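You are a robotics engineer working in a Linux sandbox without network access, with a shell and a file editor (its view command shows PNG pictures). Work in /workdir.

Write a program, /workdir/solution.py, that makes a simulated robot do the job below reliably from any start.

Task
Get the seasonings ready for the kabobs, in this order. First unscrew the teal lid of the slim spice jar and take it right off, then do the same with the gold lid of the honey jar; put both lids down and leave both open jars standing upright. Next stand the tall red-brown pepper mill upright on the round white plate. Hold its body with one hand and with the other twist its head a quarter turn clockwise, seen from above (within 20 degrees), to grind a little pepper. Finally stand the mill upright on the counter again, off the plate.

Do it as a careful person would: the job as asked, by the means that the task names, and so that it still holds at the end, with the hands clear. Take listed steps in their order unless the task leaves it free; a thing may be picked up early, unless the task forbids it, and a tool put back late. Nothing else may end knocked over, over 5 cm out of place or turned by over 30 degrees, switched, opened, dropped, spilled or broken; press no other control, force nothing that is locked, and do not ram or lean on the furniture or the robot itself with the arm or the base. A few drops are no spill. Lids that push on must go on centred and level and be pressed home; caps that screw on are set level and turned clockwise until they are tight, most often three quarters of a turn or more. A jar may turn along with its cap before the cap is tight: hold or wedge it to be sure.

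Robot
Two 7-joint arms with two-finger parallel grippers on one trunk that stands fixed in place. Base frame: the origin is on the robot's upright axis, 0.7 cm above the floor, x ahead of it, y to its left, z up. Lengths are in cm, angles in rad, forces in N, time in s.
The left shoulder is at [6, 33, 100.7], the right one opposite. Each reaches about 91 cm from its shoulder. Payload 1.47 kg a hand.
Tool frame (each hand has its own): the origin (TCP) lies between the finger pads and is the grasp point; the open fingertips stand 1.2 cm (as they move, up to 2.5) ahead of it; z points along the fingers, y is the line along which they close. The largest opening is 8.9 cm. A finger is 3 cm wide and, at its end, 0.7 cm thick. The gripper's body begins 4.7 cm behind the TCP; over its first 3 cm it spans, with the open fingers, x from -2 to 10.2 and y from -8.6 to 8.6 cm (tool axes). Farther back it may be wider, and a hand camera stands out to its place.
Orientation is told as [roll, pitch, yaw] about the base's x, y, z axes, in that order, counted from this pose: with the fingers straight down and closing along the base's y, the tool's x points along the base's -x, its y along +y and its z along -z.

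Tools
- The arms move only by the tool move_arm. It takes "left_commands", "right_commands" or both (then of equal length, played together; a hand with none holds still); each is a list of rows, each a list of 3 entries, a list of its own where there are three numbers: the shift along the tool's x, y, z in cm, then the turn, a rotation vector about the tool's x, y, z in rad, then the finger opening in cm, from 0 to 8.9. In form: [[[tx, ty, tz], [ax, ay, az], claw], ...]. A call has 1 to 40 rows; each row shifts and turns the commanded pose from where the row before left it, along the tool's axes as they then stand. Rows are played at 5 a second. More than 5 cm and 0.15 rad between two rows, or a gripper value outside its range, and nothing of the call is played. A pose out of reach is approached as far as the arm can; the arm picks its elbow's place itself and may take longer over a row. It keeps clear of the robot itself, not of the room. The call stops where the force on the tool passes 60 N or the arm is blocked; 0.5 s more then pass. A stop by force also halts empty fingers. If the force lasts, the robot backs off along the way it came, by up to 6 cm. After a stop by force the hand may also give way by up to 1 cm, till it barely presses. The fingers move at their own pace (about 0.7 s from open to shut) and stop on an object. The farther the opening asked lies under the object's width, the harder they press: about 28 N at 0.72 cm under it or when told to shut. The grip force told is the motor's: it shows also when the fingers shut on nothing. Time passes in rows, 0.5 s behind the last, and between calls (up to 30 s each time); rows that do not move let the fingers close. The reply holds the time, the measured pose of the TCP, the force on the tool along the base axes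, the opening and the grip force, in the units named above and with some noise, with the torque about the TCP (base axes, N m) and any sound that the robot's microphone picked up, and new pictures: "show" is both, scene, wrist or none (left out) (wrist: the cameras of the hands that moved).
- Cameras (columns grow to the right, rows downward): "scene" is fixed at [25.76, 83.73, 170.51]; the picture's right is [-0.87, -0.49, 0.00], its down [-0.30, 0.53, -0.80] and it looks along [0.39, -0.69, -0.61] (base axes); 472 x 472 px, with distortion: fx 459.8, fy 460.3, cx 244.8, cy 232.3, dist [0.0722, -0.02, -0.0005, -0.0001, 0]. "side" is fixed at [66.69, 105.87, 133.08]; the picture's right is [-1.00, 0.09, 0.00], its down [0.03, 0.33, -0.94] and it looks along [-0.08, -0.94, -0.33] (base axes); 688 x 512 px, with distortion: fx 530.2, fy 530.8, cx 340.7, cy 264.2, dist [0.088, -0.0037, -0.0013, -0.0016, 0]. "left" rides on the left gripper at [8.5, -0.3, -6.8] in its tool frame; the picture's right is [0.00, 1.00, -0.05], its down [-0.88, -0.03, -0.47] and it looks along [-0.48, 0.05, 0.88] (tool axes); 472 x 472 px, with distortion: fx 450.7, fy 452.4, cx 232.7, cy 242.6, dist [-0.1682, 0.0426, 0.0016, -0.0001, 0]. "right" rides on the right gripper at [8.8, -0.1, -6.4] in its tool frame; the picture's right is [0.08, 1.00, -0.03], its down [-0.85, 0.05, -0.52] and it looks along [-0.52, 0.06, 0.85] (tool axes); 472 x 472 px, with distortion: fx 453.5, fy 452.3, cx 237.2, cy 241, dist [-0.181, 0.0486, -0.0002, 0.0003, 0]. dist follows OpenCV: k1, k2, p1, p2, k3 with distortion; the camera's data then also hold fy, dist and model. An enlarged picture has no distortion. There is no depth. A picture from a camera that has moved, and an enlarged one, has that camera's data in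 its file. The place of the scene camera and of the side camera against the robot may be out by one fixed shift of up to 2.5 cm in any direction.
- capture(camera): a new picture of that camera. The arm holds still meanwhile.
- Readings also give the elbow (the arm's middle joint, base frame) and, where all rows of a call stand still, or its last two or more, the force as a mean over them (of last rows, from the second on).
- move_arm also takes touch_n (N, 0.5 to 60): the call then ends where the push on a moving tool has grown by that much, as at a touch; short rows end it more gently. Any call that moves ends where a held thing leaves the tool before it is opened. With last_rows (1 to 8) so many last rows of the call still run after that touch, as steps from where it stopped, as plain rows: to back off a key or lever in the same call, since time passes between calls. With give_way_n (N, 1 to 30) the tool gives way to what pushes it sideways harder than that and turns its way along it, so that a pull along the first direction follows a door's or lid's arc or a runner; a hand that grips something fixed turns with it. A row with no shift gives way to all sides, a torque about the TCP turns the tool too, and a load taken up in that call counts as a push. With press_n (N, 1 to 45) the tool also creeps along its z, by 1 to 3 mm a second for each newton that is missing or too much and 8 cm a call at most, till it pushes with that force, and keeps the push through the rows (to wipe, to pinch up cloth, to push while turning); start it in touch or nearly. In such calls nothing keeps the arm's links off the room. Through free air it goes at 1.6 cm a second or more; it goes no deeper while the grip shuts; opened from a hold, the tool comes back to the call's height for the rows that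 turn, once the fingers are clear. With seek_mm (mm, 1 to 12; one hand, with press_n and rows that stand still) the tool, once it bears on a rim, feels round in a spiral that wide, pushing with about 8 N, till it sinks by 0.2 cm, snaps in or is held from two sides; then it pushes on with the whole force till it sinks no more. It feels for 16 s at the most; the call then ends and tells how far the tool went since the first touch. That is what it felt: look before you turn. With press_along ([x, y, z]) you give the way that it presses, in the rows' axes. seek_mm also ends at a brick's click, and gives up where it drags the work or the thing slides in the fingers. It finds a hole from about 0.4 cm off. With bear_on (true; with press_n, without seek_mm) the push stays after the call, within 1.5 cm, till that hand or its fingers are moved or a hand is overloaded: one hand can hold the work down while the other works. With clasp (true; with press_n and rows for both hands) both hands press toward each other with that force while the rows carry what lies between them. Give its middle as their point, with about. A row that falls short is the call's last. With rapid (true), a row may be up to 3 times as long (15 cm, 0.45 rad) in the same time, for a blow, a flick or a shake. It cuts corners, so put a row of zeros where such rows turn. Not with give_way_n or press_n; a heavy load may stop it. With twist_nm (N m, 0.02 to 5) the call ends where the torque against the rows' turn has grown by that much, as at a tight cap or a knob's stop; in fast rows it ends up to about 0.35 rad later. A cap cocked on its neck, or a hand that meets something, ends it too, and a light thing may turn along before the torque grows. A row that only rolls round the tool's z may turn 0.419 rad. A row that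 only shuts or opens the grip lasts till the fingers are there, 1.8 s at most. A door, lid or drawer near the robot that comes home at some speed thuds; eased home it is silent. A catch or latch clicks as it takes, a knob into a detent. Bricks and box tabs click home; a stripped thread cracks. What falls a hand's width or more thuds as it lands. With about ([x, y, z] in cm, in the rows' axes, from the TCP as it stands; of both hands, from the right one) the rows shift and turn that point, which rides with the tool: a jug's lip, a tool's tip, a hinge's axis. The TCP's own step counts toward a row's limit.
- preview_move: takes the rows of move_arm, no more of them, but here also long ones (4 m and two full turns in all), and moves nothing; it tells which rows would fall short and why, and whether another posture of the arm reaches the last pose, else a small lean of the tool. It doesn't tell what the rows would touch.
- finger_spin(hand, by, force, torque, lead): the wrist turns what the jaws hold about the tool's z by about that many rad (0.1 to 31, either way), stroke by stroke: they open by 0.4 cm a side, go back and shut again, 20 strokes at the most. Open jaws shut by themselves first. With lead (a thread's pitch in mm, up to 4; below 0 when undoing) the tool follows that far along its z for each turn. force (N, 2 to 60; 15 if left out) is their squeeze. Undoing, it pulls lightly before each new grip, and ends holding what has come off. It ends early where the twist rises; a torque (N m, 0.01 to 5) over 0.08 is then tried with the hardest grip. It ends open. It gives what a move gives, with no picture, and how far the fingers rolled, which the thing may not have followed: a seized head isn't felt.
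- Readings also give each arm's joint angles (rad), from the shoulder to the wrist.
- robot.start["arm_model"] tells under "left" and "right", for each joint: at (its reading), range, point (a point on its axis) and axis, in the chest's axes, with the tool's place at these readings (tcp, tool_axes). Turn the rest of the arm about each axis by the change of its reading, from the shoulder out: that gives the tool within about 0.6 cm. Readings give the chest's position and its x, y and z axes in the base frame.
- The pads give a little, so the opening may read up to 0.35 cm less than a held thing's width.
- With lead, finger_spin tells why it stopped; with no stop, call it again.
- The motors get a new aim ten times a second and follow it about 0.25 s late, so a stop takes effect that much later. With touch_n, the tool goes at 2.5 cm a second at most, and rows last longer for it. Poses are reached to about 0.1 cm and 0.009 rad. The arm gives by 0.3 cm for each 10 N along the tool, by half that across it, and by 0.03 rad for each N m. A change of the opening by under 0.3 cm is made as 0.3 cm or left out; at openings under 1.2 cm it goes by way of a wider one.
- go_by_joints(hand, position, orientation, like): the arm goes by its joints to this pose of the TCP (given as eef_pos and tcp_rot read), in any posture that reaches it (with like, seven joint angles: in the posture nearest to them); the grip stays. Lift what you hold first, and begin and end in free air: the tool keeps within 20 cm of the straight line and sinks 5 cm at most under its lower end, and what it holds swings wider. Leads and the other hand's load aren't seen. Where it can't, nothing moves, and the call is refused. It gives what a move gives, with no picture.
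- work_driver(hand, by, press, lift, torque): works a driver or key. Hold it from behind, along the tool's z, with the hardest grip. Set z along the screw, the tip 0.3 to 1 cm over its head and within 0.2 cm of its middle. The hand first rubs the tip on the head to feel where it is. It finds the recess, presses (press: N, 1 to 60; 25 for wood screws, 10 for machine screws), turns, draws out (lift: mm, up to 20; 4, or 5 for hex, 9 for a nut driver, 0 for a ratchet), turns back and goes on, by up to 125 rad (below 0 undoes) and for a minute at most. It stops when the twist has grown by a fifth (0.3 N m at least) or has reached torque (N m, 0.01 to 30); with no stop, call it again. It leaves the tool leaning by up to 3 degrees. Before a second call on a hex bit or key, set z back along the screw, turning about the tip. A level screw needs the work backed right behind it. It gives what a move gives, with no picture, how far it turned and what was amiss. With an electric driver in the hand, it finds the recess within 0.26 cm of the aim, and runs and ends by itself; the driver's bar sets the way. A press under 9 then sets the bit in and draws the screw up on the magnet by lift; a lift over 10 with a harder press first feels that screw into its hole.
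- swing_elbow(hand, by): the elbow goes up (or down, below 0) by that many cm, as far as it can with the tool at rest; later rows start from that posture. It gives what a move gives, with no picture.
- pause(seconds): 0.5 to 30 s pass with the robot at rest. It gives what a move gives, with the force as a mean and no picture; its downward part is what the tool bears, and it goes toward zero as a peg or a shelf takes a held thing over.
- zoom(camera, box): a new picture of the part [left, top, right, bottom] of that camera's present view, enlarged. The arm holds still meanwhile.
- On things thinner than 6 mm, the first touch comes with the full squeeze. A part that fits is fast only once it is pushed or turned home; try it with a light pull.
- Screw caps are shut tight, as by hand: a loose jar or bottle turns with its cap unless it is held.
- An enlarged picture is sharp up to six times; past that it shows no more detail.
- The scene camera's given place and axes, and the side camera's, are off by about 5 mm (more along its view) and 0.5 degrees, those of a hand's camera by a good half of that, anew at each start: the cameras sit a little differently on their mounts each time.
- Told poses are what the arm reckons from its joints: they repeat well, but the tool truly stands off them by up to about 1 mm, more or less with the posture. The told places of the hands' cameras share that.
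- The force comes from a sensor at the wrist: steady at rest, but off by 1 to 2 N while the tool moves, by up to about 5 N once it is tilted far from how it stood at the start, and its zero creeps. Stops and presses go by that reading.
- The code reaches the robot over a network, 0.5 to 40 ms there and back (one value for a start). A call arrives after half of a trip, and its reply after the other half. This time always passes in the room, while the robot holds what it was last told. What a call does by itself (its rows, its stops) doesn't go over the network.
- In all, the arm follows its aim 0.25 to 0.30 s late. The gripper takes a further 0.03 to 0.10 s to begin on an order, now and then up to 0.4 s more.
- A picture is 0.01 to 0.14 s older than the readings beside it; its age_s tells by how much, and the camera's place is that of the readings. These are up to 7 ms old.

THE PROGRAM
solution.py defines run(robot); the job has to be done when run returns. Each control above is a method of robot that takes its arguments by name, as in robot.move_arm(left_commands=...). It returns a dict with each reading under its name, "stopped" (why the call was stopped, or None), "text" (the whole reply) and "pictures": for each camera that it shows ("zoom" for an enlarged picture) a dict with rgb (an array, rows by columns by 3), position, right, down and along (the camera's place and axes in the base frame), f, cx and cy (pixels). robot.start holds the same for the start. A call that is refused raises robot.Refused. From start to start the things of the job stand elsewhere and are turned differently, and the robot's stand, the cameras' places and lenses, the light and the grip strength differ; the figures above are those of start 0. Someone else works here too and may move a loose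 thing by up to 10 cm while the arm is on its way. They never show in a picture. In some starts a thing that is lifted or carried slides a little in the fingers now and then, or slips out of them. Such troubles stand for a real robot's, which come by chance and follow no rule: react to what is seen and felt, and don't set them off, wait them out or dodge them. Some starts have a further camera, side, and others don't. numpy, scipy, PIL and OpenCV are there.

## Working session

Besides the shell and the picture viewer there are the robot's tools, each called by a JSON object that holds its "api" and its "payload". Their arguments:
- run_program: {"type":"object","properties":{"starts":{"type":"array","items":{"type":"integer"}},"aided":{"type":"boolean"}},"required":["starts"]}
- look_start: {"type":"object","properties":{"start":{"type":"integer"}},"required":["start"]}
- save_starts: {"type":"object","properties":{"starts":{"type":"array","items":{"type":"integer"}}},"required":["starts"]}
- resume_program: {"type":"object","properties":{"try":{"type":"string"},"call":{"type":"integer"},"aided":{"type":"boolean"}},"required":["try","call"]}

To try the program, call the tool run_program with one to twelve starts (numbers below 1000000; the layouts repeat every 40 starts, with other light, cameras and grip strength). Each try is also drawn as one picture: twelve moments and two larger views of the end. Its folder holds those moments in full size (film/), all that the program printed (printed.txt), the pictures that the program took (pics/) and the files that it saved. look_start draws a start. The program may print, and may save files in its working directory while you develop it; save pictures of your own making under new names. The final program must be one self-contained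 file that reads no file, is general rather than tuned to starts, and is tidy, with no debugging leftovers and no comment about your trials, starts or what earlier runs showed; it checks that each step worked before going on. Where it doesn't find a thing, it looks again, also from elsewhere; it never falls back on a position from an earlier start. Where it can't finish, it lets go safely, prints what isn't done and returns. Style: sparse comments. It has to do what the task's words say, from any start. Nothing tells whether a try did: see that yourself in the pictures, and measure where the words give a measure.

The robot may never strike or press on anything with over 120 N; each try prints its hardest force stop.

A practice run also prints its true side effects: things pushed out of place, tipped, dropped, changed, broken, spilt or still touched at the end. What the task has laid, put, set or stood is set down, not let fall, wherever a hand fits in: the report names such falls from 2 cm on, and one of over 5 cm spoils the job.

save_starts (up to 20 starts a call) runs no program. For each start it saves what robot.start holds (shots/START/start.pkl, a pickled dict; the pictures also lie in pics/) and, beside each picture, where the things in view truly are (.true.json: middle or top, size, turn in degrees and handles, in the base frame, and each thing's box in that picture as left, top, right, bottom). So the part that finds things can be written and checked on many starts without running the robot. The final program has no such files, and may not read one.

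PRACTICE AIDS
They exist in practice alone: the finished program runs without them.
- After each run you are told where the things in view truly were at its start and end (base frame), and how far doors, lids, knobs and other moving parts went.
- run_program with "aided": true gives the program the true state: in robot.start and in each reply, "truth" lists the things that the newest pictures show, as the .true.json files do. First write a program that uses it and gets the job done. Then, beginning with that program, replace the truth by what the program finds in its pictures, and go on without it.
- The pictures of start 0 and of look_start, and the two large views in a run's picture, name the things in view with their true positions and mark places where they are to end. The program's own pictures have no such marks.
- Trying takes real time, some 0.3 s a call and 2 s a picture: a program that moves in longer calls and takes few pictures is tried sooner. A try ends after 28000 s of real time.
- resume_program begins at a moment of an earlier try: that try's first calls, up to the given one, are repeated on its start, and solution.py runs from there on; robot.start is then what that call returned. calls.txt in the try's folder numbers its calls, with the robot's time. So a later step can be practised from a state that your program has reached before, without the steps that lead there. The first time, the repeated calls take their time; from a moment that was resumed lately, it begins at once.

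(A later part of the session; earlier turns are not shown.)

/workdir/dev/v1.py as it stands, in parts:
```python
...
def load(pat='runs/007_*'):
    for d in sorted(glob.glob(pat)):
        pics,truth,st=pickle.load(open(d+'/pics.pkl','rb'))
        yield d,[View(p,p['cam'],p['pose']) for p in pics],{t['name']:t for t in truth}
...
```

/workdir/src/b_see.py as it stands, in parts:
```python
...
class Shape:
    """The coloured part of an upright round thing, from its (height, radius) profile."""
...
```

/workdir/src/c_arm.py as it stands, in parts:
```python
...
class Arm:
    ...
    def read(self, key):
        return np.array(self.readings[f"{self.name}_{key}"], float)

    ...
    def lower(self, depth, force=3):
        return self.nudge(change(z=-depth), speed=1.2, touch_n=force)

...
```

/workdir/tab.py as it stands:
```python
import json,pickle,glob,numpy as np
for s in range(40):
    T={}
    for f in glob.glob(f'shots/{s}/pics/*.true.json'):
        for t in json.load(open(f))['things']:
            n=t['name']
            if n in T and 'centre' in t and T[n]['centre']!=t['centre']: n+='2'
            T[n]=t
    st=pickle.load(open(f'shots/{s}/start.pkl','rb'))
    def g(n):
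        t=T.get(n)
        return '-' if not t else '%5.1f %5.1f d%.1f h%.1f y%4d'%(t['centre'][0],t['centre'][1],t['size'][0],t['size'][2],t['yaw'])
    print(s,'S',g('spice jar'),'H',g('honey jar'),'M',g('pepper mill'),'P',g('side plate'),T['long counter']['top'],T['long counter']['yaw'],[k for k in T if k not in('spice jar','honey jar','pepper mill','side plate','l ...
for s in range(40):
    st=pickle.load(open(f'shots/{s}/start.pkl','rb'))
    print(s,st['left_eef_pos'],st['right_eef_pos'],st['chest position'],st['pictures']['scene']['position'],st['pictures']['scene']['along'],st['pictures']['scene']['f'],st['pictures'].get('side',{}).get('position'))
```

```bash
cd /workdir && cat src/e_job.py; cat dev/t_plan.py; python tab.py | head -60
```

```text
# ---------------------------------------------------------------- the job

NOTHING = np.zeros((0, 4))


class Moved(Setback):
    """A thing is no longer where it was."""


def make_jar(name, radius, shape, colour, lid_radius, lid_height):
    width = 2 * lid_radius
    lid = Thing(f"lid of the {name}", lid_radius, lid_height,
                Shape(colour, [(0, lid_radius), (lid_height - 0.05, lid_radius)]),
                (Grip(fingertip(width) + 0.7, 80, width, 0.3), Grip(fingertip(width) + 1.0, 62, width, 0.3, 2)))
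    return Thing(name, radius, LID_SEAT + lid_height, shape, (Grip(4.6, 25, 2 * radius, 0.5),),
                 Grip(5.2, 12, 2 * radius, 0.5), lid)


class Job:
    def __init__(self, robot):
        readings = dict(robot.start)
        self.arms = [Arm(robot, readings, "left"), Arm(robot, readings, "right")]
        self.counter = Counter()
        self.spice = make_jar("spice jar", 2.15, None, "teal", 1.95, 1.8)
        self.honey = make_jar("honey jar", 3.5, None, "gold", 2.95, 1.4)
        self.mill = Thing("pepper mill", 2.9, 24.3, Shape("red", MILL_PROFILE),
                          (Grip(11.5, 14, 3.9, 0.3), Grip(16.3, 25, 4.4, 0.3, 3)), Grip(7, 14, 4.6, 0.4))
        self.plate = Thing("plate", 9.6, 2.0, Shape("white", [(1.9, 9.6)], 0.05),
                           (Grip(3.3, 60, 5.0), Grip(3.3, 48, 5.0, cost=2)))
        self.things = [self.spice, self.honey, self.mill, self.plate]
        self.planner = None
        self.plate_home = None
        self.ground = 0.0
        self.close_looks = {"left": 0, "right": 0}

    # Getting about

    def hover(self, arm, pose):
        """The pose above this one at which the whole arm passes over the tallest thing."""
        spheres = arm.spheres(pose, WIDE_OPEN)
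        rise = self.counter.z + self.mill.height + 3.5 - (spheres[:, 2] - spheres[:, 3]).min()
        pose = pose + change(z=max(rise, 0))
        while length(arm.wrists(pose)) > 63:
            pose = pose - change(*unit(bearing(arm.wrists(pose))))
        return pose

    def travel(self, arm, goal, opening=WIDE_OPEN, settle=0):
        leaving, arm.way_out = list(arm.way_out), []
        start = self.hover(arm, leaving[-1] if leaving else arm.pose)
        if leaving or start[2] > arm.pose[2] + 1:
            arm.move(*leaving, start, speed=20)
        arm.opening = opening
        arm.move(*arm.arc(start, self.hover(arm, goal)), goal, settle=settle)

    def home(self, arm):
        heading = 30 * np.sign(arm.shoulder[1])
        return make_pose(arm.shoulder[:2] + 43 * unit(heading), self.counter.z + 36, heading, 52)

    def park(self, arm):
        home = self.home(arm)
        if length(arm.pose - home) > 3:
            self.travel(arm, home)
        if abs(arm.read("joint angles")[[2, 4, 6]]).max() > 1.5:
            arm.swing_to(home)

    def make_way_for(self, arm):
        for other in self.arms:
            if other is not arm:
                self.park(other)

    def let_go(self):
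        """Sets down whatever is carried, and takes both hands away, the higher one first."""
        for arm in sorted(self.arms, key=lambda arm: -arm.pose[2]):
            try:
                if arm.load and arm.read("finger_gap") > 1:
                    self.set_down(arm)
            except Setback as trouble:
                print(f"While setting down: {trouble}")
            try:
                if arm.load:
                    arm.load.xy, arm.load = arm.pose[:2], None
                    arm.way_out = way_in(arm.pose)[1::-1]
                if arm.opening == 0:
                    arm.jaws(arm.read("finger_gap") + 3)
                self.park(arm)
            except Setback as trouble:
                print(f"While backing off: {trouble}")

    # Looking

    def overlook_pose(self, arm, xy):
        distance = length(xy - arm.shoulder[:2])
        reach, heading = np.clip(distance, 36, 65), arm.outward(xy)
        pose = make_pose(arm.shoulder[:2] + reach * unit(heading), self.counter.z + 47, heading,
                         bearing(np.array([distance - reach, 47])) - 31)
        pose[:3] -= tool_axes(pose) @ arm.camera
        return pose

    def nearest_arm(self, xy):
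        return min(self.arms, key=lambda arm: length(xy - arm.shoulder[:2]))

    def overlook(self, xy, arm=None):
        arm = arm or self.nearest_arm(xy)
        pose = self.overlook_pose(arm, xy)
        for other in self.arms:
            if other is not arm and (other.way_out is not None and len(other.way_out)
                                     or (other.pose[1] - pose[1]) * np.sign(other.shoulder[1]) < 30):
                self.park(other)
        self.travel(arm, pose, settle=2)
        view = arm.photograph()
        view.remount(self.counter.mounts[arm.name])
        return view

    def survey(self, offset):
        counter = self.counter
        looked = []

        def look_at(points):
            for xy in points:
                if all(length(xy - earlier) > 9 for earlier in looked):
                    counter.register(self.overlook(xy), keep=True)
                    looked.append(xy)
            counter.adjust()
            counter.trace()

        look_at(np.array([[64, 24], [64, 8], [64, -8], [64, -24], [64, -40]]) - [offset, offset])
        strip = (counter.edge + 14 - offset) * counter.inward + \
            np.outer(np.arange(-88, 89, 16) + offset, unit(bearing(counter.inward) + 90))
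        strip = [xy for xy in strip if length(xy - self.nearest_arm(xy).shoulder[:2]) < 80 and abs(xy[1]) < 80 and xy[0] > 12]
        look_at(sorted(strip, key=lambda xy: (xy[1] > 0, abs(xy[1]))))
        for view in counter.views:
            view.balance(counter.colour_in(view))
        for thing in self.things:
            if thing.xy is None and not self.locate(thing, counter.views[-len(looked):]):
                raise Setback(f"the {thing.name} was not found")
        counter.chart(self.things)
        self.planner = Planner(counter, self.arms, self.things, self.mill, self.plate)

    def locate(self, thing, views, within=np.inf):
        shape, height = thing.mark
        if shape is None:
            return True
        places = self.counter.xy[::4, ::4].reshape(-1, 2)
        depth = self.counter.depth(places)
        places = places[(depth > 0) & (depth < 45)]
        if thing.xy is not None:
            places = np.vstack([thing.xy, places[length(places - thing.xy) < within]])
        found = shape.find(views, at_height(places, self.counter.z + height))
        if found is None:
            return False
        thing.xy = found[0][:2]
        if thing is self.plate:
            thing.radius = found[1] * shape.radii[0]
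        return True

    def look_again(self, thing, arm=None):
        """Finds a thing from above: over its last place first, then to both sides of that."""
        along = unit(bearing(self.counter.inward) + 90)
        for shift in (0, 13, -13, 28, -28):
            xy = thing.xy + shift * along
            view = self.overlook(xy, None if shift else arm)
            view.balance(self.counter.colour_in(view))
            if self.locate(thing, [view], 18 + abs(shift)):
                return
        raise Setback(f"the {thing.name} was not found")

    def look_closely(self, arm):
        view = arm.photograph()
        view.remount(self.counter.mounts[arm.name])
        if self.close_looks[arm.name] < 4:
            self.close_looks[arm.name] += 1
            self.counter.register(view, keep=False)
            self.counter.adjust()
            view.remount(self.counter.mounts[arm.name])
        view.balance(self.counter.colour_in(view))
        return view

    def confirm(self, arm, thing):
        before = thing.xy
        if not self.locate(thing, [self.look_closely(arm)], 13) or length(thing.xy - before) > 1.5:
            raise Moved(f"the {thing.name} is not where it was")

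    # Handling

    def shut_on(self, arm, width, name):
        gap = arm.jaws(0)
        if abs(gap - width) > 0.65:
            raise Setback(f"the fingers closed to {gap:.1f} cm, which is not the {name}")

    def take(self, thing, arm, grip, skew):
        def way():
            return way_in(self.planner.grip_pose(arm, grip, skew, thing.xy, thing.floor))

        self.make_way_for(arm)
        self.travel(arm, way()[0], grip.opening, settle=2)
        self.confirm(arm, thing)
        arm.way_out = way()[:1]
        arm.move(way()[1], speed=15, settle=2)
        arm.expect(way()[1])
        self.confirm(arm, thing)
        arm.way_out = way()[1::-1]
        arm.move(*way()[1:], speed=9)
        arm.expect(way()[2])
        self.shut_on(arm, grip.width, thing.name)

    def set_down(self, arm):
        thing = arm.load
        if not arm.lower(arm.pose[2] - self.counter.z - 1.5):
            raise Setback(f"nothing was felt under the {thing.name}")
        pose = arm.pose
        arm.way_out = way_in(pose)[1::-1] if pose[4] < 85 else [pose + change(z=3)]
        arm.jaws(arm.read("finger_gap") + (3 if pose[4] < 85 else 1.5))
        arm.load, thing.xy = None, pose[:2]

    def carry(self, thing, arm, grip, skew, path):
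        self.take(thing, arm, grip, skew)
        path = np.vstack([thing.xy, path[1:]])
        lift = np.full(len(path), CARRY_LIFT)
        if thing is self.mill:
            lift += self.plate.height * ramp(length(path - self.plate.xy) - self.plate.radius - thing.radius, 4.5, 2)
        poses = self.planner.grip_pose(arm, grip, skew, path, lift)
        arm.load = thing
        arm.move(poses[0], speed=5)
        arm.move(*poses[1:], speed=14.5)
        arm.expect(poses[-1])
        if abs(arm.read("finger_gap") - grip.width) > 0.8:
            raise Setback(f"the {thing.name} slipped in the fingers")
        self.set_down(arm)
        thing.xy = path[-1]

    def slide(self, plate, arm, grip, skew, goal):
        before = plate.xy
        self.make_way_for(arm)
        self.look_again(plate, arm)
        if length(plate.xy - before) > 2:
            raise Moved("the plate is not where it was")
        heading = arm.outward((plate.xy + goal) / 2) + skew
        press = make_pose(plate.xy, self.counter.z + grip.height, heading, grip.pitch)
        self.travel(arm, press + change(z=9), grip.width, settle=2)
        self.confirm(arm, plate)
        arm.move(press + change(z=1.5), speed=12)
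        if not arm.lower(3) or abs(arm.pose[2] - press[2]) > 0.8:
            raise Moved("the plate's floor was not felt")
        if self.plate_home is None:
            self.plate_home = plate.xy
        pose = arm.pose
        drag = arm.rows([pose + change(*(1.1 * (goal - plate.xy)))], tool_axes(pose), 5, 38)
        arm.play(arm.still(4) + drag, press_n=15, press_along=(-tool_axes(pose)[2]).tolist())
        arm.nudge(change(z=3), speed=10)
        plate.xy = goal
        self.look_again(plate, arm)

    def centre_on_load(self, arm, rest):
        """Gives way along the closing line, so that the two hands do not pull against each other."""
        across = arm.tool[:2, 1]
        push = (arm.read("wrist_force") - rest)[:2] @ across
        return change(*(across * np.clip(0.04 * push, -0.4, 0.4))) if abs(push) > 2 else change()

    def unscrew(self, jar, holder, grip, skew):
        lid, turner = jar.lid, self.planner.other(holder)
        width = 2 * lid.radius
        self.take(jar, holder, grip, skew)
        self.confirm(holder, jar)
        way = self.planner.lid_way(turner, jar, jar.xy, holder.pose[3])
        self.travel(turner, way[0], width + 1.8)
        turner.way_out = way[1::-1]
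        turner.move(way[1], speed=12)
        turner.expect(way[1])
        if turner.nudge(way[2] - turner.pose, speed=2.5, touch_n=6):
            raise Setback(f"the fingers met something over the {jar.name}")
        for _ in range(16):
            rest = turner.read("wrist_force")
            self.shut_on(turner, width, lid.name)
            turner.nudge(self.centre_on_load(turner, rest) + change(z=0.05, heading=STROKE))
            turner.nudge(change(z=0.7), speed=2)
            if turner.read("wrist_force")[2] > rest[2] - 2.2:
                break
            turner.nudge(change(z=-0.7))
            turner.jaws(width + 1.4)
            turner.play([[[0, 0, 0], [0, 0, np.radians(STROKE) / 4], turner.opening]] * 4)
        else:
            raise Setback(f"the {lid.name} does not come off")
        if turner.nudge(change(z=1.7), speed=2.5, touch_n=6):
            raise Setback(f"the {lid.name} still catches")
        route = self.planner.lid_route(turner, holder, jar, self.grinding_room())
        if route is None:
            holder.jaws(grip.opening)
            holder.move(*holder.way_out)
            holder.way_out = []
            self.park(holder)
            route = self.planner.lid_route(turner, holder, jar, self.grinding_room())
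        if route is None:
            turner.lower(3)
            raise Setback(f"there is no room for the {lid.name}")
        jar.lid, lid.xy, turner.load = None, route[-1][:2], lid
        self.things.append(lid)
        turner.move(*route, speed=14)
        if abs(turner.read("finger_gap") - width) > 0.65:
            raise Setback(f"the {lid.name} slipped out of the fingers")
        self.set_down(turner)
        turner.way_out = [*turner.way_out, route[1]]
        self.park(turner)
        if holder.opening == 0:
            holder.jaws(grip.opening)

    def grind(self, mill, holder, grip, skew, turn):
        turner = self.planner.other(holder)
        self.take(mill, holder, grip, skew)
        way = self.planner.head_way(turner, mill.xy, *turn)
        self.travel(turner, way[0], 7.6)
        turner.way_out = way[1::-1]
        turner.move(*way[1:3], speed=8)
        turner.expect(way[2])
        rest = turner.read("wrist_force")
        self.shut_on(turner, 5.6, "mill's head")
        start = turner.pose[3] - holder.pose[3]
        try:
            turner.nudge(self.centre_on_load(turner, rest) - change(heading=QUARTER_TURN - self.ground), turn_speed=30)
        finally:
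            self.ground += start - (turner.pose[3] - holder.pose[3])
            turner.way_out = way_down(turner.pose, way[0][3])[1::-1]
        turner.jaws(7.6)
        self.park(turner)
        holder.jaws(grip.opening)

    # The order of work

    def grinding_room(self):
        plan = self.planner.grinding(self.planner.besides(self.plate))
        return plan.sweep if np.isfinite(plan.cost) else NOTHING

    def next_plan(self):
        """What is still to do, and the plan that brings it on."""
        planner, mill, plate = self.planner, self.mill, self.plate
        mill.floor = PLATE_FLOOR if length(mill.xy - plate.xy) < plate.radius else 0.0
        for jar in (self.spice, self.honey):
            if jar.lid:
                room = self.grinding_room()
                return planner.with_room(lambda ignored: planner.opening(jar, room, ignored), jar, room)
        if self.ground < QUARTER_TURN - 8:
            plan = planner.with_room(planner.grinding, mill if mill.floor else None, NOTHING)
            if plan.step == "grind" and np.isfinite(plan.cost) and length(mill.xy - plate.xy) > 2.2:
                return planner.with_room(lambda ignored: planner.carry(mill, plate.xy[None], np.zeros(1), ignored),
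                                         mill, plan.sweep)
            return plan
        home = plate.xy if self.plate_home is None else self.plate_home
        room = planner.body_sweep(plate, np.linspace(plate.xy, home, 9))
        if length(mill.xy - plate.xy) < plate.radius + mill.radius + 0.5:
            return planner.with_room(lambda ignored: planner.put_aside(mill, room, ignored), mill, room)
        if length(plate.xy - home) > 2:
            return planner.with_room(lambda ignored: planner.slide(home[None], np.zeros(1), ignored), None, room)
        return None

    def undone(self):
        left = [f"the {jar.name} is not open" for jar in (self.spice, self.honey) if jar.lid]
        if self.ground < QUARTER_TURN - 8:
            left.append("the pepper is not ground")
        if self.mill.floor:
            left.append("the mill is still on the plate")
        if self.plate_home is not None and length(self.plate.xy - self.plate_home) > 4:
            left.append("the plate is not back in its place")
        return left

    def begin(self):
        for arm in sorted(self.arms, key=lambda arm: -arm.pose[1] * arm.shoulder[1]):
            arm.swing_to(self.home(arm) + change(z=3))
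        self.survey(0)

    def work(self):
        self.begin()
        setbacks = 0
        for _ in range(40):
            plan = self.next_plan()
            if plan is None:
                break
            if not np.isfinite(plan.cost) or setbacks > 10:
                print("No way was found to go on.")
                break
            try:
                getattr(self, plan.step)(*plan.details)
            except Setback as trouble:
                print(f"Setback: {trouble}")
                setbacks += 1
                if not isinstance(trouble, Moved):
                    self.planner.doubts[plan.details[:4]] = self.planner.doubt(*plan.details[:4]) + 4
                self.let_go()
                self.look_again(plan.details[0])


def run(robot):
    job = Job(robot)
    try:
        job.work()
    except Setback as trouble:
        print(f"Cannot go on: {trouble}")
    job.let_go()
    undone = job.undone()
    print("Not done: " + "; ".join(undone) if undone else "Done.")
import sys,pickle,glob,time,json,types
from types import SimpleNamespace as NS
src=''.join(open(f).read() for f in sorted(glob.glob('src/[a-e]_*.py')))
exec(src)
def layout(s):
    T={}
    for f in glob.glob(f'shots/{s%40}/pics/*.true.json'):
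        for t in json.load(open(f))['things']: T[t['name']]=t
    return T
def setup(s):
    T=layout(s); J=Job(NS(start=pickle.load(open(f'shots/{s%40}/start.pkl','rb')))); K=J.counter; c=T['long counter']
    K.z=c['top'][2]; K.inward=unit(c['yaw']); K.edge=K.inward@c['top'][:2]-35.15; u=unit(c['yaw']+90)
    d=K.depth(K.xy); a=(K.xy-c['top'][:2])@u
    K.bare=(d>0)&(d<27)&(abs(a)<66)&(np.hypot(d-39,a+9.2)>13)&~((a<-47)&(d>22))
    for t,n in zip(J.things,('spice jar','honey jar','pepper mill','side plate')): t.xy=np.array(T[n]['centre'][:2])
    J.plate.radius=T['side plate']['size'][0]/2
    if s>=40:
        rng=np.random.default_rng(s)
        for t in J.things:
            for _ in range(200):
                xy=t.xy+rng.uniform(0,10)*unit(rng.uniform(0,360))
                if min(t.radius+1,7)<K.depth(xy)<26-t.radius and abs((xy-c['top'][:2])@u)<58 and all(length(xy-o.xy)>o.radius+t.radius+1.5 for o in J.things if o is not t): t.xy=xy; break
    K.chart(J.things); J.planner=Planner(K,J.arms,J.things,J.mill,J.plate); return J
def put(arm,pose,gap):
    arm.readings[arm.name+'_eef_pos']=pose[:3]; arm.readings[arm.name+'_tcp_rot']=Rotation.from_matrix(tool_axes(pose)@FINGERS_DOWN).as_euler('xyz'); arm.readings[arm.name+'_finger_gap']=gap
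def sim(s):
    J=setup(s); P=J.planner; log=[]; t0=time.time(); f=lambda xy:'%d,%d'%tuple(np.round(xy))
    for i in range(18):
        p=J.next_plan()
        if p is None: break
        if not np.isfinite(p.cost): log.append('FAIL:'+p.step); break
        t,arm,g,sk=p.details[:4]; nm={'spice jar':'S','honey jar':'H','pepper mill':'M','plate':'P'}.get(t.name,'LID'); A=arm.name[0]
        if nm in'SH' and not t.lid: nm+='OPEN'
        if p.step=='carry': t.xy=p.details[4][-1]; log.append(f'{nm}>{f(t.xy)}({A}{g.pitch}/{sk})')
        elif p.step=='slide':
            if J.plate_home is None: J.plate_home=t.xy
            t.xy=p.details[4]; log.append(f'P>{f(t.xy)}')
        elif p.step=='grind': J.ground=90; log.append(f'G({A}{sk},{p.details[4][0]},c{p.cost:.0f})')
        else:
            tu=P.other(arm); h=P.grip_pose(arm,g,sk,t.xy); put(arm,h,g.width); put(tu,P.lid_way(tu,t,t.xy,h[3])[-1]+change(z=2.5),2*t.lid.radius)
            r=P.lid_route(tu,arm,t,J.grinding_room()); x=''
            if r is None: put(arm,J.home(arm),8.9); r=P.lid_route(tu,arm,t,J.grinding_room()); x='AWAY'
            if r is None: log.append('FAIL:lid'); break
            t.lid.xy=r[-1][:2]; J.things.append(t.lid); t.lid=None; log.append(f'U{nm}({A}{sk},c{p.cost:.0f}){x}{f(r[-1][:2])}')
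    else: log.append('FAIL:loop')
    return f'{s} {time.time()-t0:.0f}s n{len(log)} '+' '.join(log)
if __name__=='__main__':
    from multiprocessing import Pool
    with Pool(2) as p:
        for r in p.imap(sim,eval(sys.argv[1])): print(r,flush=True)
0 S  60.0  10.9 d4.3 h10.0 y  20 H  72.2  -6.0 d7.0 h9.6 y  77 M  67.9 -37.8 d5.8 h19.7 y  44 P  66.3  44.6 d19.6 h1.9 y -26 [87.6, -4.3, 90.7] 0.0 []
1 S  59.5  24.5 d4.3 h10.0 y -29 H  56.5   6.4 d7.0 h9.6 y -72 M  59.7 -21.6 d5.8 h19.7 y  94 P  57.7  42.1 d19.7 h1.9 y -82 [86.8, 8.3, 91.5] 6.0 ['lid2']
2 S  67.0   4.4 d4.3 h10.0 y -83 H  65.7 -13.1 d7.0 h9.6 y 131 M  63.8 -24.5 d5.8 h19.7 y 112 P  64.6  32.3 d18.8 h2.0 y  77 [85.1, -12.1, 91.3] -6.0 []
3 S  79.7  20.8 d4.3 h10.0 y -31 H  60.9  12.6 d7.0 h9.6 y 145 M  74.6 -29.2 d5.8 h19.7 y-104 P  64.8  49.4 d19.2 h1.9 y  76 [89.8, -5.0, 90.9] -4.0 []
4 S  68.7  13.4 d4.3 h10.0 y  21 H  68.2  -2.3 d7.0 h9.6 y-167 M  56.0 -27.6 d5.8 h19.7 y -55 P  67.2  44.9 d19.8 h1.9 y 118 [86.1, -8.4, 91.2] -2.0 ['lid2']
5 S  53.7  17.5 d4.3 h10.0 y-109 H  70.5   9.7 d7.0 h9.6 y   9 M  57.2   5.4 d5.8 h19.7 y  57 P  58.7  36.1 d20.0 h2.0 y -87 [84.9, 7.4, 91.3] 7.0 []
6 S  54.5  25.6 d4.3 h10.0 y -70 H  66.9   3.3 d7.0 h9.6 y-126 M  57.9 -17.6 d5.8 h19.7 y -88 P  53.2  56.1 d20.0 h1.9 y -43 [85.0, 2.2, 90.9] 6.0 ['lid2']
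7 S  65.1  16.8 d4.3 h10.0 y  -8 H  68.3   5.1 d7.0 h9.6 y 107 M  69.9  -7.1 d5.8 h19.7 y  14 P  60.8  42.9 d20.1 h1.9 y 140 [86.5, 4.5, 90.9] 3.0 ['lid2']
8 S  71.8   9.7 d4.3 h10.0 y-170 H  68.0  -7.5 d7.0 h9.6 y 169 M  59.3 -15.4 d5.8 h19.7 y-137 P  64.2  41.8 d19.3 h2.0 y -81 [87.9, -3.6, 92.2] -2.0 []
9 S  58.5 -46.8 d4.3 h10.0 y -29 H  42.0 -42.1 d7.0 h9.6 y -62 M  39.3 -57.6 d5.8 h19.7 y 125 P  69.6 -14.6 d18.9 h1.9 y  98 [63.1, -60.3, 90.5] -39.0 []
10 S  64.2  25.2 d4.3 h10.0 y -12 H  67.6  16.4 d7.0 h9.6 y -91 M  68.3 -16.2 d5.8 h19.7 y 142 P  57.4  53.0 d18.7 h2.0 y-117 [84.5, 5.7, 92.0] 5.0 []
11 S  69.3  -5.1 d4.3 h10.0 y  18 H  58.4 -10.0 d7.0 h9.6 y 142 M  56.7 -28.8 d5.8 h19.7 y 128 P  59.3  30.7 d19.8 h1.9 y-105 [85.9, -6.7, 91.5] -2.0 ['lid2']
12 S  59.6   5.2 d4.3 h10.0 y  32 H  65.7  -1.2 d7.0 h9.6 y 158 M  71.1 -25.8 d5.8 h19.7 y -94 P  70.3  26.9 d19.3 h1.9 y-109 [87.9, -15.3, 90.9] -6.0 ['lid2']
13 S  69.2  10.0 d4.3 h10.0 y  61 H  62.9 -16.9 d7.0 h9.6 y  59 M  74.2 -27.2 d5.8 h19.7 y 117 P  60.7  26.3 d19.5 h1.8 y-114 [89.3, -11.3, 91.0] 5.0 ['lid2']
14 S  76.6  10.8 d4.3 h10.0 y -82 H  67.1   1.0 d7.0 h9.6 y  45 M  61.8 -39.3 d5.8 h19.7 y 133 P  58.9  47.6 d18.9 h1.9 y-158 [89.6, -4.5, 90.9] 3.0 []
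15 S  68.3   9.7 d4.3 h10.0 y  72 H  60.4 -13.2 d7.0 h9.6 y-107 M  68.8 -35.2 d5.8 h19.7 y  18 P  63.0  40.9 d18.6 h1.9 y  12 [86.0, -11.6, 91.0] -3.0 []
16 S  68.7  10.6 d4.3 h10.0 y-173 H  71.4  -4.8 d7.0 h9.6 y 108 M  59.1 -12.2 d5.8 h19.7 y  55 P  64.3  58.4 d18.5 h2.0 y  -2 [87.0, 1.1, 90.5] 2.0 []
17 S  64.4   6.9 d4.3 h10.0 y-121 H  71.6  -1.8 d7.0 h9.6 y-104 M  60.4 -24.9 d5.8 h19.7 y-174 P  63.3  40.6 d18.7 h1.9 y-166 [89.1, 2.6, 91.3] 3.0 ['lid2']
18 S  59.1  28.6 d4.3 h10.0 y 172 H  71.0   4.2 d7.0 h9.6 y -28 M  68.8  -6.9 d5.8 h19.7 y-157 P  64.7  55.9 d19.5 h1.9 y  57 [87.4, 2.1, 90.6] 2.0 ['lid2']
19 S  60.6   9.5 d4.3 h10.0 y   3 H  69.5  -8.5 d7.0 h9.6 y-107 M  73.4 -19.9 d5.8 h19.7 y -14 P  61.3  24.0 d19.0 h1.9 y  89 [87.1, -0.2, 92.4] 1.0 []
20 S  58.7   7.1 d4.3 h10.0 y  93 H  67.6  -3.6 d7.0 h9.6 y-113 M  66.0 -35.0 d5.8 h19.7 y-122 P  68.7  42.4 d20.0 h1.9 y-105 [88.3, -1.9, 90.9] -2.0 ['lid2']
21 S  73.1  19.2 d4.3 h10.0 y 113 H  62.8   1.5 d7.0 h9.6 y -24 M  58.9 -26.1 d5.8 h19.7 y 177 P  57.5  53.1 d18.5 h1.9 y -85 [87.7, -0.7, 91.1] 3.0 []
22 S  50.3 -44.7 d4.3 h10.0 y -17 H  40.3 -38.4 d7.0 h9.6 y  81 M  42.9 -55.9 d5.8 h19.7 y 118 P  70.8 -12.4 d19.9 h1.9 y -37 [61.4, -60.1, 92.3] -44.0 ['lid2', 'mixing bowl', 'raw kabob mix', 'zucchini strip']
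23 S  74.6   8.3 d4.3 h10.0 y-170 H  64.4   3.7 d7.0 h9.6 y  88 M  65.6  -9.5 d5.8 h19.7 y 104 P  66.6  39.5 d19.9 h2.0 y  59 [88.2, 0.2, 91.5] 1.0 []
24 S  55.7  21.1 d4.3 h10.0 y-170 H  64.2  10.0 d7.0 h9.6 y -93 M  70.1 -24.2 d5.8 h19.7 y -33 P  57.0  41.9 d18.8 h1.9 y -98 [85.8, 5.2, 90.9] 6.0 []
25 S  72.0  36.9 d4.3 h10.0 y   9 H  74.3  25.7 d7.0 h9.6 y -30 M  57.5 -19.1 d5.8 h19.7 y 153 P  68.9  55.8 d19.7 h1.9 y  65 [89.6, 14.3, 91.5] -4.0 []
26 S  66.8  12.3 d4.3 h10.0 y  63 H  62.9 -10.2 d7.0 h9.6 y  12 M  67.3 -39.0 d5.8 h19.7 y  81 P  67.0  43.7 d19.6 h1.9 y  12 [87.1, -6.5, 91.8] -2.0 []
27 S  58.7   8.3 d4.3 h10.0 y 101 H  64.5  -6.7 d7.0 h9.6 y -98 M  56.7 -28.4 d5.8 h19.7 y 159 P  65.3  31.2 d19.7 h1.9 y-126 [86.5, -5.6, 91.3] 0.0 ['lid2']
28 S  67.0   7.6 d4.3 h10.0 y-144 H  57.9  -3.0 d7.0 h9.6 y -89 M  62.8 -22.1 d5.8 h19.7 y -16 P  65.8  30.3 d19.2 h2.0 y  15 [90.0, -8.1, 92.1] 6.0 ['lid2']
29 S  56.3  24.6 d4.3 h10.0 y  46 H  57.2   8.6 d7.0 h9.6 y -19 M  62.6 -22.5 d5.8 h19.7 y  12 P  63.2  44.0 d19.2 h1.9 y 163 [86.7, 5.2, 90.8] 5.0 ['lid2']
30 S  70.1  10.4 d4.3 h10.0 y-116 H  67.6   0.8 d7.0 h9.6 y 120 M  70.1 -19.8 d5.8 h19.7 y 122 P  62.5  33.8 d19.2 h2.0 y -81 [84.8, -6.4, 91.7] -1.0 []
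31 S  74.0  15.5 d4.3 h10.0 y -78 H  66.2  -5.8 d7.0 h9.6 y  30 M  68.4 -34.5 d5.8 h19.7 y -67 P  67.3  36.0 d18.7 h1.9 y-171 [88.2, -3.3, 92.0] -2.0 []
32 S  59.9   4.6 d4.3 h10.0 y -46 H  66.9 -11.4 d7.0 h9.6 y-105 M  64.0 -31.8 d5.8 h19.7 y -18 P  62.9  51.6 d19.0 h1.9 y 117 [88.0, -4.4, 91.5] -2.0 ['lid2']
33 S  58.2  24.9 d4.3 h10.0 y-160 H  65.4  -2.1 d7.0 h9.6 y 175 M  61.0 -19.1 d5.8 h19.7 y 160 P  56.5  45.1 d18.7 h1.9 y  66 [84.8, -2.4, 90.8] 3.0 ['lid2']
34 S  64.9  11.5 d4.3 h10.0 y  73 H  71.5  -3.6 d7.0 h9.6 y  35 M  56.2  -2.6 d5.8 h19.7 y  41 P  60.5  55.2 d18.8 h1.9 y -76 [86.4, 3.8, 90.9] 5.0 []
35 S  65.8  22.1 d4.3 h10.0 y   5 H  60.7   2.6 d7.0 h9.6 y-167 M  70.8  -8.9 d5.8 h19.7 y 115 P  64.2  43.1 d18.6 h1.9 y  76 [88.5, 0.4, 91.7] 0.0 ['lid2']
36 S  64.2  28.2 d4.3 h10.0 y-146 H  68.7  14.5 d7.0 h9.6 y-149 M  61.6 -31.5 d5.8 h19.7 y  23 P  59.8  43.9 d19.9 h2.0 y  28 [85.2, 6.0, 91.8] 5.0 []
37 S  59.1  29.0 d4.3 h10.0 y 136 H  53.9  16.0 d7.0 h9.6 y-144 M  63.4  -5.1 d5.8 h19.7 y -45 P  60.7  57.1 d19.0 h2.0 y  19 [86.2, 6.4, 90.7] 5.0 ['lid2']
38 S  61.0 -35.5 d4.3 h10.0 y-153 H  47.7 -37.7 d7.0 h9.6 y  95 M  20.7 -70.4 d5.8 h19.7 y 116 P  66.4 -16.6 d18.8 h1.9 y-137 [62.0, -59.6, 92.1] -41.0 ['lid2', 'mixing bowl', 'raw kabob mix', 'zucchini strip']
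39 S  75.5   2.5 d4.3 h10.0 y 122 H  66.7  -7.6 d7.0 h9.6 y -45 M  73.9 -35.5 d5.8 h19.7 y  52 P  62.7  40.6 d20.1 h1.9 y  63 [88.4, -3.0, 91.5] 3.0 []
0 [30.17, 10.78, 128.9] [34.39, -18.75, 122.97] [-0.02, 0.02, 100.7] [ 25.76  83.73 170.51] [ 0.3922 -0.6921 -0.606 ] 459.8 [ 66.69 105.87 133.08]
1 [33.12, 20.94, 125.74] [30.24, -10.73, 128.03] [-0.02, 0.01, 100.69] [ 98.72  92.62 201.21] [-0.3002 -0.6223 -0.723 ] 538.7 [ -40.16 -113.    153.48]
2 [38.24, 56.7, 123.49] [28.93, -13.71, 127.57] [0.0, -0.01, 100.69] [ 17.28 -90.07 174.48] [ 0.3892  0.7349 -0.5553] 656.3 [ 56.34 103.03 132.22]
3 [35.09, 17.47, 126.9] [37.66, -10.65, 123.14] [-0.0, 0.0, 100.69] [ 71.55 -98.38 176.88] [-0.0692  0.8086 -0.5843] 637.0 [  8.99 -58.95 138.53]
4 [37.63, 10.88, 123.42] [35.92, -15.72, 126.01] [-0.0, -0.01, 100.71] [ 72.76  79.11 183.62] [-0.0931 -0.6299 -0.7711] 373.0 [ 90.63 -76.32 129.26]
5 [26.82, 17.56, 131.62] [31.84, -3.36, 123.47] [0.0, 0.0, 100.7] [ 40.75 -41.41 157.77] [ 0.2535  0.7648 -0.5923] 478.5 [ 12.55  82.21 144.05]
6 [28.07, 15.44, 132.18] [36.83, -13.29, 123.07] [0.01, -0.01, 100.71] [ 34.97  92.2  179.3 ] [ 0.1975 -0.6643 -0.7209] 400.4 [ -7.69 -88.39 133.55]
7 [35.61, 16.36, 126.12] [37.32, -11.81, 123.12] [0.0, 0.01, 100.7] [ 52.78  94.46 160.41] [ 0.0898 -0.8005 -0.5926] 446.8 [125.89  70.77 141.14]
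8 [35.73, 15.98, 124.38] [29.33, -12.97, 129.2] [-0.01, 0.01, 100.71] [ 77.47  90.6  158.55] [-0.1574 -0.8027 -0.5753] 410.2 [ 79.77 -65.58 134.87]
9 [31.95, -2.73, 122.76] [18.27, -26.32, 132.81] [0.01, -0.01, 100.69] [ 77.09  44.85 209.78] [-0.2289 -0.5948 -0.7706] 634.7 [ -12.84 -128.71  138.66]
10 [26.23, 18.4, 133.02] [31.17, -7.54, 124.21] [0.01, -0.0, 100.7] [-15.87  80.24 206.52] [ 0.5588 -0.4455 -0.6994] 590.6 [ 16.18 -59.56 141.53]
11 [31.35, 6.62, 123.69] [34.16, -19.14, 123.68] [0.01, 0.01, 100.71] [ 88.5   59.47 176.12] [-0.2831 -0.6007 -0.7477] 380.1 [ 96.83 -72.36 129.04]
12 [31.23, 7.39, 127.86] [34.62, -18.25, 123.08] [-0.01, -0.02, 100.7] [108.85  59.75 161.46] [-0.4571 -0.6233 -0.6345] 421.7 [ 58.86  90.01 133.42]
13 [37.41, 11.47, 123.21] [35.48, -16.57, 123.26] [0.01, -0.02, 100.71] [128.91  17.58 166.25] [-0.7549 -0.1947 -0.6262] 446.9 [ 98.25 -67.04 147.84]
14 [29.04, 51.19, 127.75] [35.1, -17.35, 125.88] [-0.02, -0.0, 100.71] [ 15.26 -68.13 215.73] [ 0.3181  0.4761 -0.8199] 643.4 [  7.85  89.26 138.11]
15 [38.71, 56.09, 123.22] [27.06, -17.15, 128.77] [-0.0, 0.0, 100.71] [ 71.87 103.44 201.11] [-0.1256 -0.6965 -0.7065] 516.1 [ 84.66  96.74 133.95]
16 [27.97, 15.63, 130.23] [36.11, -15.06, 124.87] [0.0, 0.01, 100.7] [144.66  80.8  189.42] [-0.6271 -0.4466 -0.6382] 630.3 [ 54.25 -60.03 150.07]
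17 [37.6, 10.85, 123.56] [28.15, -15.31, 129.27] [0.01, 0.0, 100.7] [ 41.94  63.6  187.62] [ 0.1578 -0.5721 -0.8048] 404.4 [ 45.51  99.78 132.56]
18 [27.78, 15.99, 129.36] [37.7, -10.5, 122.8] [-0.01, -0.01, 100.71] [ 68.89  85.59 186.85] [-0.0855 -0.5632 -0.8219] 382.2 [ 41.8  -58.67 140.57]
19 [35.49, 16.46, 124.59] [29.78, -11.73, 130.38] [-0.01, -0.0, 100.69] [ 68.18  70.17 162.06] [-0.0996 -0.776  -0.6228] 441.2 [-13.23  93.27 136.53]
```

```bash
cd /workdir && cat > dev/log.py <<'EOF'


# ---- development logging
import time as _time
_R = {}
def _f(v): return '(' + ' '.join('%.1f' % x for x in np.ravel(v)) + ')'
def _f2(v): return '(' + ' '.join('%.2f' % x for x in np.ravel(v)) + ')'
_LOG = open('log.txt', 'w')
def _log(*a):
    print('%6.1f' % _R.get('time', 0), *a, file=_LOG, flush=True)
_print = print
def _say(*a):
    _log('##', *a); _print('%.0f' % _R.get('time', 0), *a)
_call = Arm.call
_T = {}
_N = [0]
def _logged_call(self, control, **kw):
    try:
        r = _call(self, control, **kw)
    except Setback as e:
        _log('REFUSED', control, e); raise
    _N[0] += 1
    _R.update({k: v for k, v in r.items() if k == 'time'})
    for t in (r.get('truth') or []):
        if isinstance(t, dict) and 'name' in t: _T[t['name']] = t
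    if control == 'capture':
        _log('#%d' % _N[0], self.name, 'capture')
    else:
        n = len(kw.get(self.name + '_commands', []))
        _log('#%d' % _N[0], self.name[0], control[:4], n, {k: v for k, v in kw.items() if k.endswith('_n') or k.endswith('_nm')} or '', _f2(self.pose), 'gap %.2f' % self.read('finger_gap'),
             'F', _f(self.read('wrist_force')), 'T', _f2(self.read('torque')), 'q', _f(self.read('joint angles')), r.get('stopped') or '',
             ' '.join(l for l in r['text'].split('\n') if 'sound' in l.lower() or 'heard' in l.lower()))
    return r
Arm.call = _logged_call
_NAMES = {'spice jar': 'spice jar', 'honey jar': 'honey jar', 'pepper mill': 'pepper mill', 'plate': 'side plate'}
_locate = Job.locate
def _logged_locate(self, thing, *a, **k):
    ok = _locate(self, thing, *a, **k)
    t = _T.get(_NAMES.get(thing.name))
    _log('   locate', thing.name, ok, _f2(thing.xy) if thing.xy is not None else None, 'ERR ' + _f2(thing.xy - t['centre'][:2]) if t and ok and 'centre' in t else '', 'z %.2f' % self.counter.z)
    return ok
Job.locate = _logged_locate
_fit = Shape.fit
def _logged_fit(self, views, foot):
    r = _fit(self, views, foot)
    _log('      fit', self.colour, 'share %.2f' % r[0], _f2(r[1]), 'dz %.2f' % (r[1][2] - foot[2]), 'size %.3f' % r[2])
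    return r
Shape.fit = _logged_fit
_next = Job.next_plan
def _logged_next(self):
    t0 = _time.process_time()
    p = _next(self)
    if p is not None and p.details:
        d = p.details
        _say('plan', p.step, 'c%.0f' % p.cost, d[0].name, d[1].name, 'h%.1f p%d' % (d[2].height, d[2].pitch), d[3], _f(d[0].xy), _f(np.reshape(d[4], (-1, 2))[-1]) if len(d) > 4 else '', 'cpu %.0f' % (_time.process_time() - t0))
    return p
Job.next_plan = _logged_next
EOF
cat > dev/build.sh <<'EOF'
#!/bin/bash
cd /workdir
if [ "$1" = "final" ]; then cat src/[a-e]_*.py > solution.py; else cat src/[a-e]_*.py dev/log.py $@ > solution.py; fi
python -m py_compile solution.py && wc -l solution.py
EOF
chmod +x dev/build.sh && dev/build.sh; python - <<'EOF'
import pickle
s=pickle.load(open('/workdir/shots/0/start.pkl','rb'))
print(s.keys())
EOF
cat dev/base0.py | head -60; ls runs | tail -30
```

```text
1314 solution.py
dict_keys(['stopped', 'text', 'time', 'left_eef_pos', 'left_tcp_rot', 'left_wrist_force', 'left_torque', 'left_finger_gap', 'left_grip_force', 'left_joint angles', 'left_elbow', 'right_eef_pos', 'right_tcp_rot', 'right_wrist_force', 'right_torque', 'right_finger_gap', 'right_grip_force', 'right_joint angles', 'right_elbow', 'chest position', 'chest axes', 'pictures', 'arm_model'])
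import numpy as np, cv2, pickle
from scipy.spatial.transform import Rotation as Rot
R0=np.diag([-1.,1,-1])
def frame(az,pitch,roll=0.):
    # az: heading of the fingers, pitch: below level (deg); camera side up/outward
    a,p=np.radians([az,pitch])
    z=np.array([np.cos(a)*np.cos(p),np.sin(a)*np.cos(p),-np.sin(p)])
    x=np.array([np.cos(a)*np.sin(p),np.sin(a)*np.sin(p),np.cos(p)])
    return np.column_stack([x,np.cross(z,x),z])@Rot.from_euler('z',roll,degrees=True).as_matrix()
class Bot:
    def __init__(s,robot):
        s.r=robot; s.last=robot.start; s.gap={h:robot.start[h+'_finger_gap'] for h in('left','right')}; s.pics=[]
    def pose(s,h):
        return np.array(s.last[h+'_eef_pos']),Rot.from_euler('xyz',s.last[h+'_tcp_rot']).as_matrix()@R0
    def call(s,name,**k):
        r=getattr(s.r,name)(**k)
        if 'left_eef_pos' in r or 'right_eef_pos' in r: s.last={**s.last,**r}
        if r.get('stopped'): print('STOP',name,r['stopped'])
        return r
    def rows(s,h,p,R,gap=None,step=4.,ang=.13):
        p0,Ra=s.pose(h)
        if R is None: R=Ra
        if gap is not None: s.gap[h]=gap
        rv=Rot.from_matrix(Ra.T@R).as_rotvec(); d=np.array(p,float)-p0
        n=max(1,int(np.ceil(max(np.linalg.norm(d)/step,np.linalg.norm(rv)/ang))))
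        return [[((Ra@Rot.from_rotvec(rv*i/n).as_matrix()).T@d/n).tolist(),(rv/n).tolist(),min(8.9,s.gap[h])] for i in range(n)]
    def line(s,h,p,R=None,gap=None,step=4.,ang=.13,**k):
        return s.call('move_arm',**{h+'_commands':s.rows(h,p,R,gap,step,ang)},**k)
    def grip(s,h,gap,n=1,**k):
        s.gap[h]=gap
        return s.call('move_arm',**{h+'_commands':[[[0,0,0],[0,0,0],gap]]*n},**k)
    def joints(s,h,p,R,like=None):
        k={} if like is None else {'like':list(map(float,like))}
        return s.call('go_by_joints',hand=h,position=list(map(float,p)),orientation=Rot.from_matrix(R@R0).as_euler('xyz').tolist(),**k)
    def cap(s,c):
        r=s.call('capture',camera=c); p=r['pictures'][c]; p['cam']=c
        if c in('left','right'): p['pose']=s.pose(c)
        s.pics.append(p); return p
    def show(s,h,tag=''):
        L=s.last; print(tag,'t',L['time'],h,L[h+'_eef_pos'],L[h+'_tcp_rot'],'F',L[h+'_wrist_force'],'T',L[h+'_torque'],'gap',L[h+'_finger_gap'],L[h+'_grip_force'],'q',L[h+'_joint angles'],'el',L[h+'_elbow'])
003_start0
004_start0
005_start0
006_start0
007_start40
007_start41
007_start42
007_start43
007_start45
007_start46
007_start49
007_start52
007_start62
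007_start65
007_start74
007_start78
```

{"api": "run_program", "payload": {"starts": [0], "aided": true}}

```text
start 0: the program ran to its end; ended at 295 s after 166 calls; force stops 0; side effects: plate was pushed out of place; picture: runs/008_start0/film.png
truly, at the start (base frame, cm): spice jar middle [60.0, 10.9, 95.7], turned 20.0 degrees; honey jar middle [72.2, -6.0, 95.5], turned 77.0 degrees; pepper mill middle [67.9, -37.8, 100.6], turned 44.0 degrees; side plate middle [66.3, 44.6, 91.7], turned -26.0 degrees; head of the pepper mill middle [67.9, -37.8, 111.8], turned to -0.0 degrees (shut 0.0, open 360.0); long counter top [87.6, -4.3, 90.7], turned 0.0 degrees; lid middle [60.0, 10.9, 100.2], turned 20.0 degrees
truly, at the end (base frame, cm): spice jar middle [62.6, 6.1, 95.7], turned 15.0 degrees; honey jar middle [62.7, -11.9, 95.5], turned 74.0 degrees; pepper mill middle [62.1, 27.1, 101.2], turned 94.0 degrees; side plate middle [62.3, 27.5, 91.7], turned -28.0 degrees; head of the pepper mill middle [62.1, 27.1, 112.4], turned to -0.0 degrees (shut 0.0, open 360.0); long counter top [87.6, -4.3, 90.7], turned 0.0 degrees
truly, parts that move: head of the pepper mill turns from 0 (shut) to 360 (open) degrees: -0 at the start, -0 to -0 on the way, -0 at the end; kitchen scale tare button slides from 0 (shut) to 2 (open) mm: -0 at the start, -0 to -0 on the way, -0 at the end; baking drawer slides from 0 (shut) to 360 (open) mm: 0 at the start, 0 to 0 on the way, 0 at the end; cutlery drawer slides from 0 (shut) to 360 (open) mm: 55 at the start, 55 to 55 on the way, 55 at the end; pantry drawer slides from 0 (shut) to 360 (open) mm: 0 at the start, 0 to 0 on the way, 0 at the end; foil drawer slides from 0 (shut) to 360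 (open) mm: 69.3 at the start, 69.3 to 69.3 on the way, 69.3 at the end
34 plan carry c14 spice jar right h4.6 p25 0 (60.0 10.9) (62.6 6.2) cpu 1
57 plan unscrew c1 spice jar right h5.2 p12 -15 (62.6 6.2)  cpu 1
122 plan carry c13 honey jar right h4.6 p25 0 (72.3 -6.0) (62.6 -11.8) cpu 1
140 plan unscrew c0 honey jar left h5.2 p12 0 (62.6 -11.8)  cpu 1
218 plan slide c23 plate left h3.3 p60 0 (66.3 44.6) (62.5 28.2) cpu 0
240 plan carry c36 pepper mill right h16.3 p25 0 (68.0 -37.8) (62.3 27.6) cpu 1
265 plan grind c1 pepper mill right h7.0 p14 0 (62.3 27.6) (75.0 0.0) cpu 0
Setback: the pepper mill is not where it was
Cannot go on: the pepper mill was not found
Not done: the pepper is not ground; the mill is still on the plate; the plate is not back in its place
```

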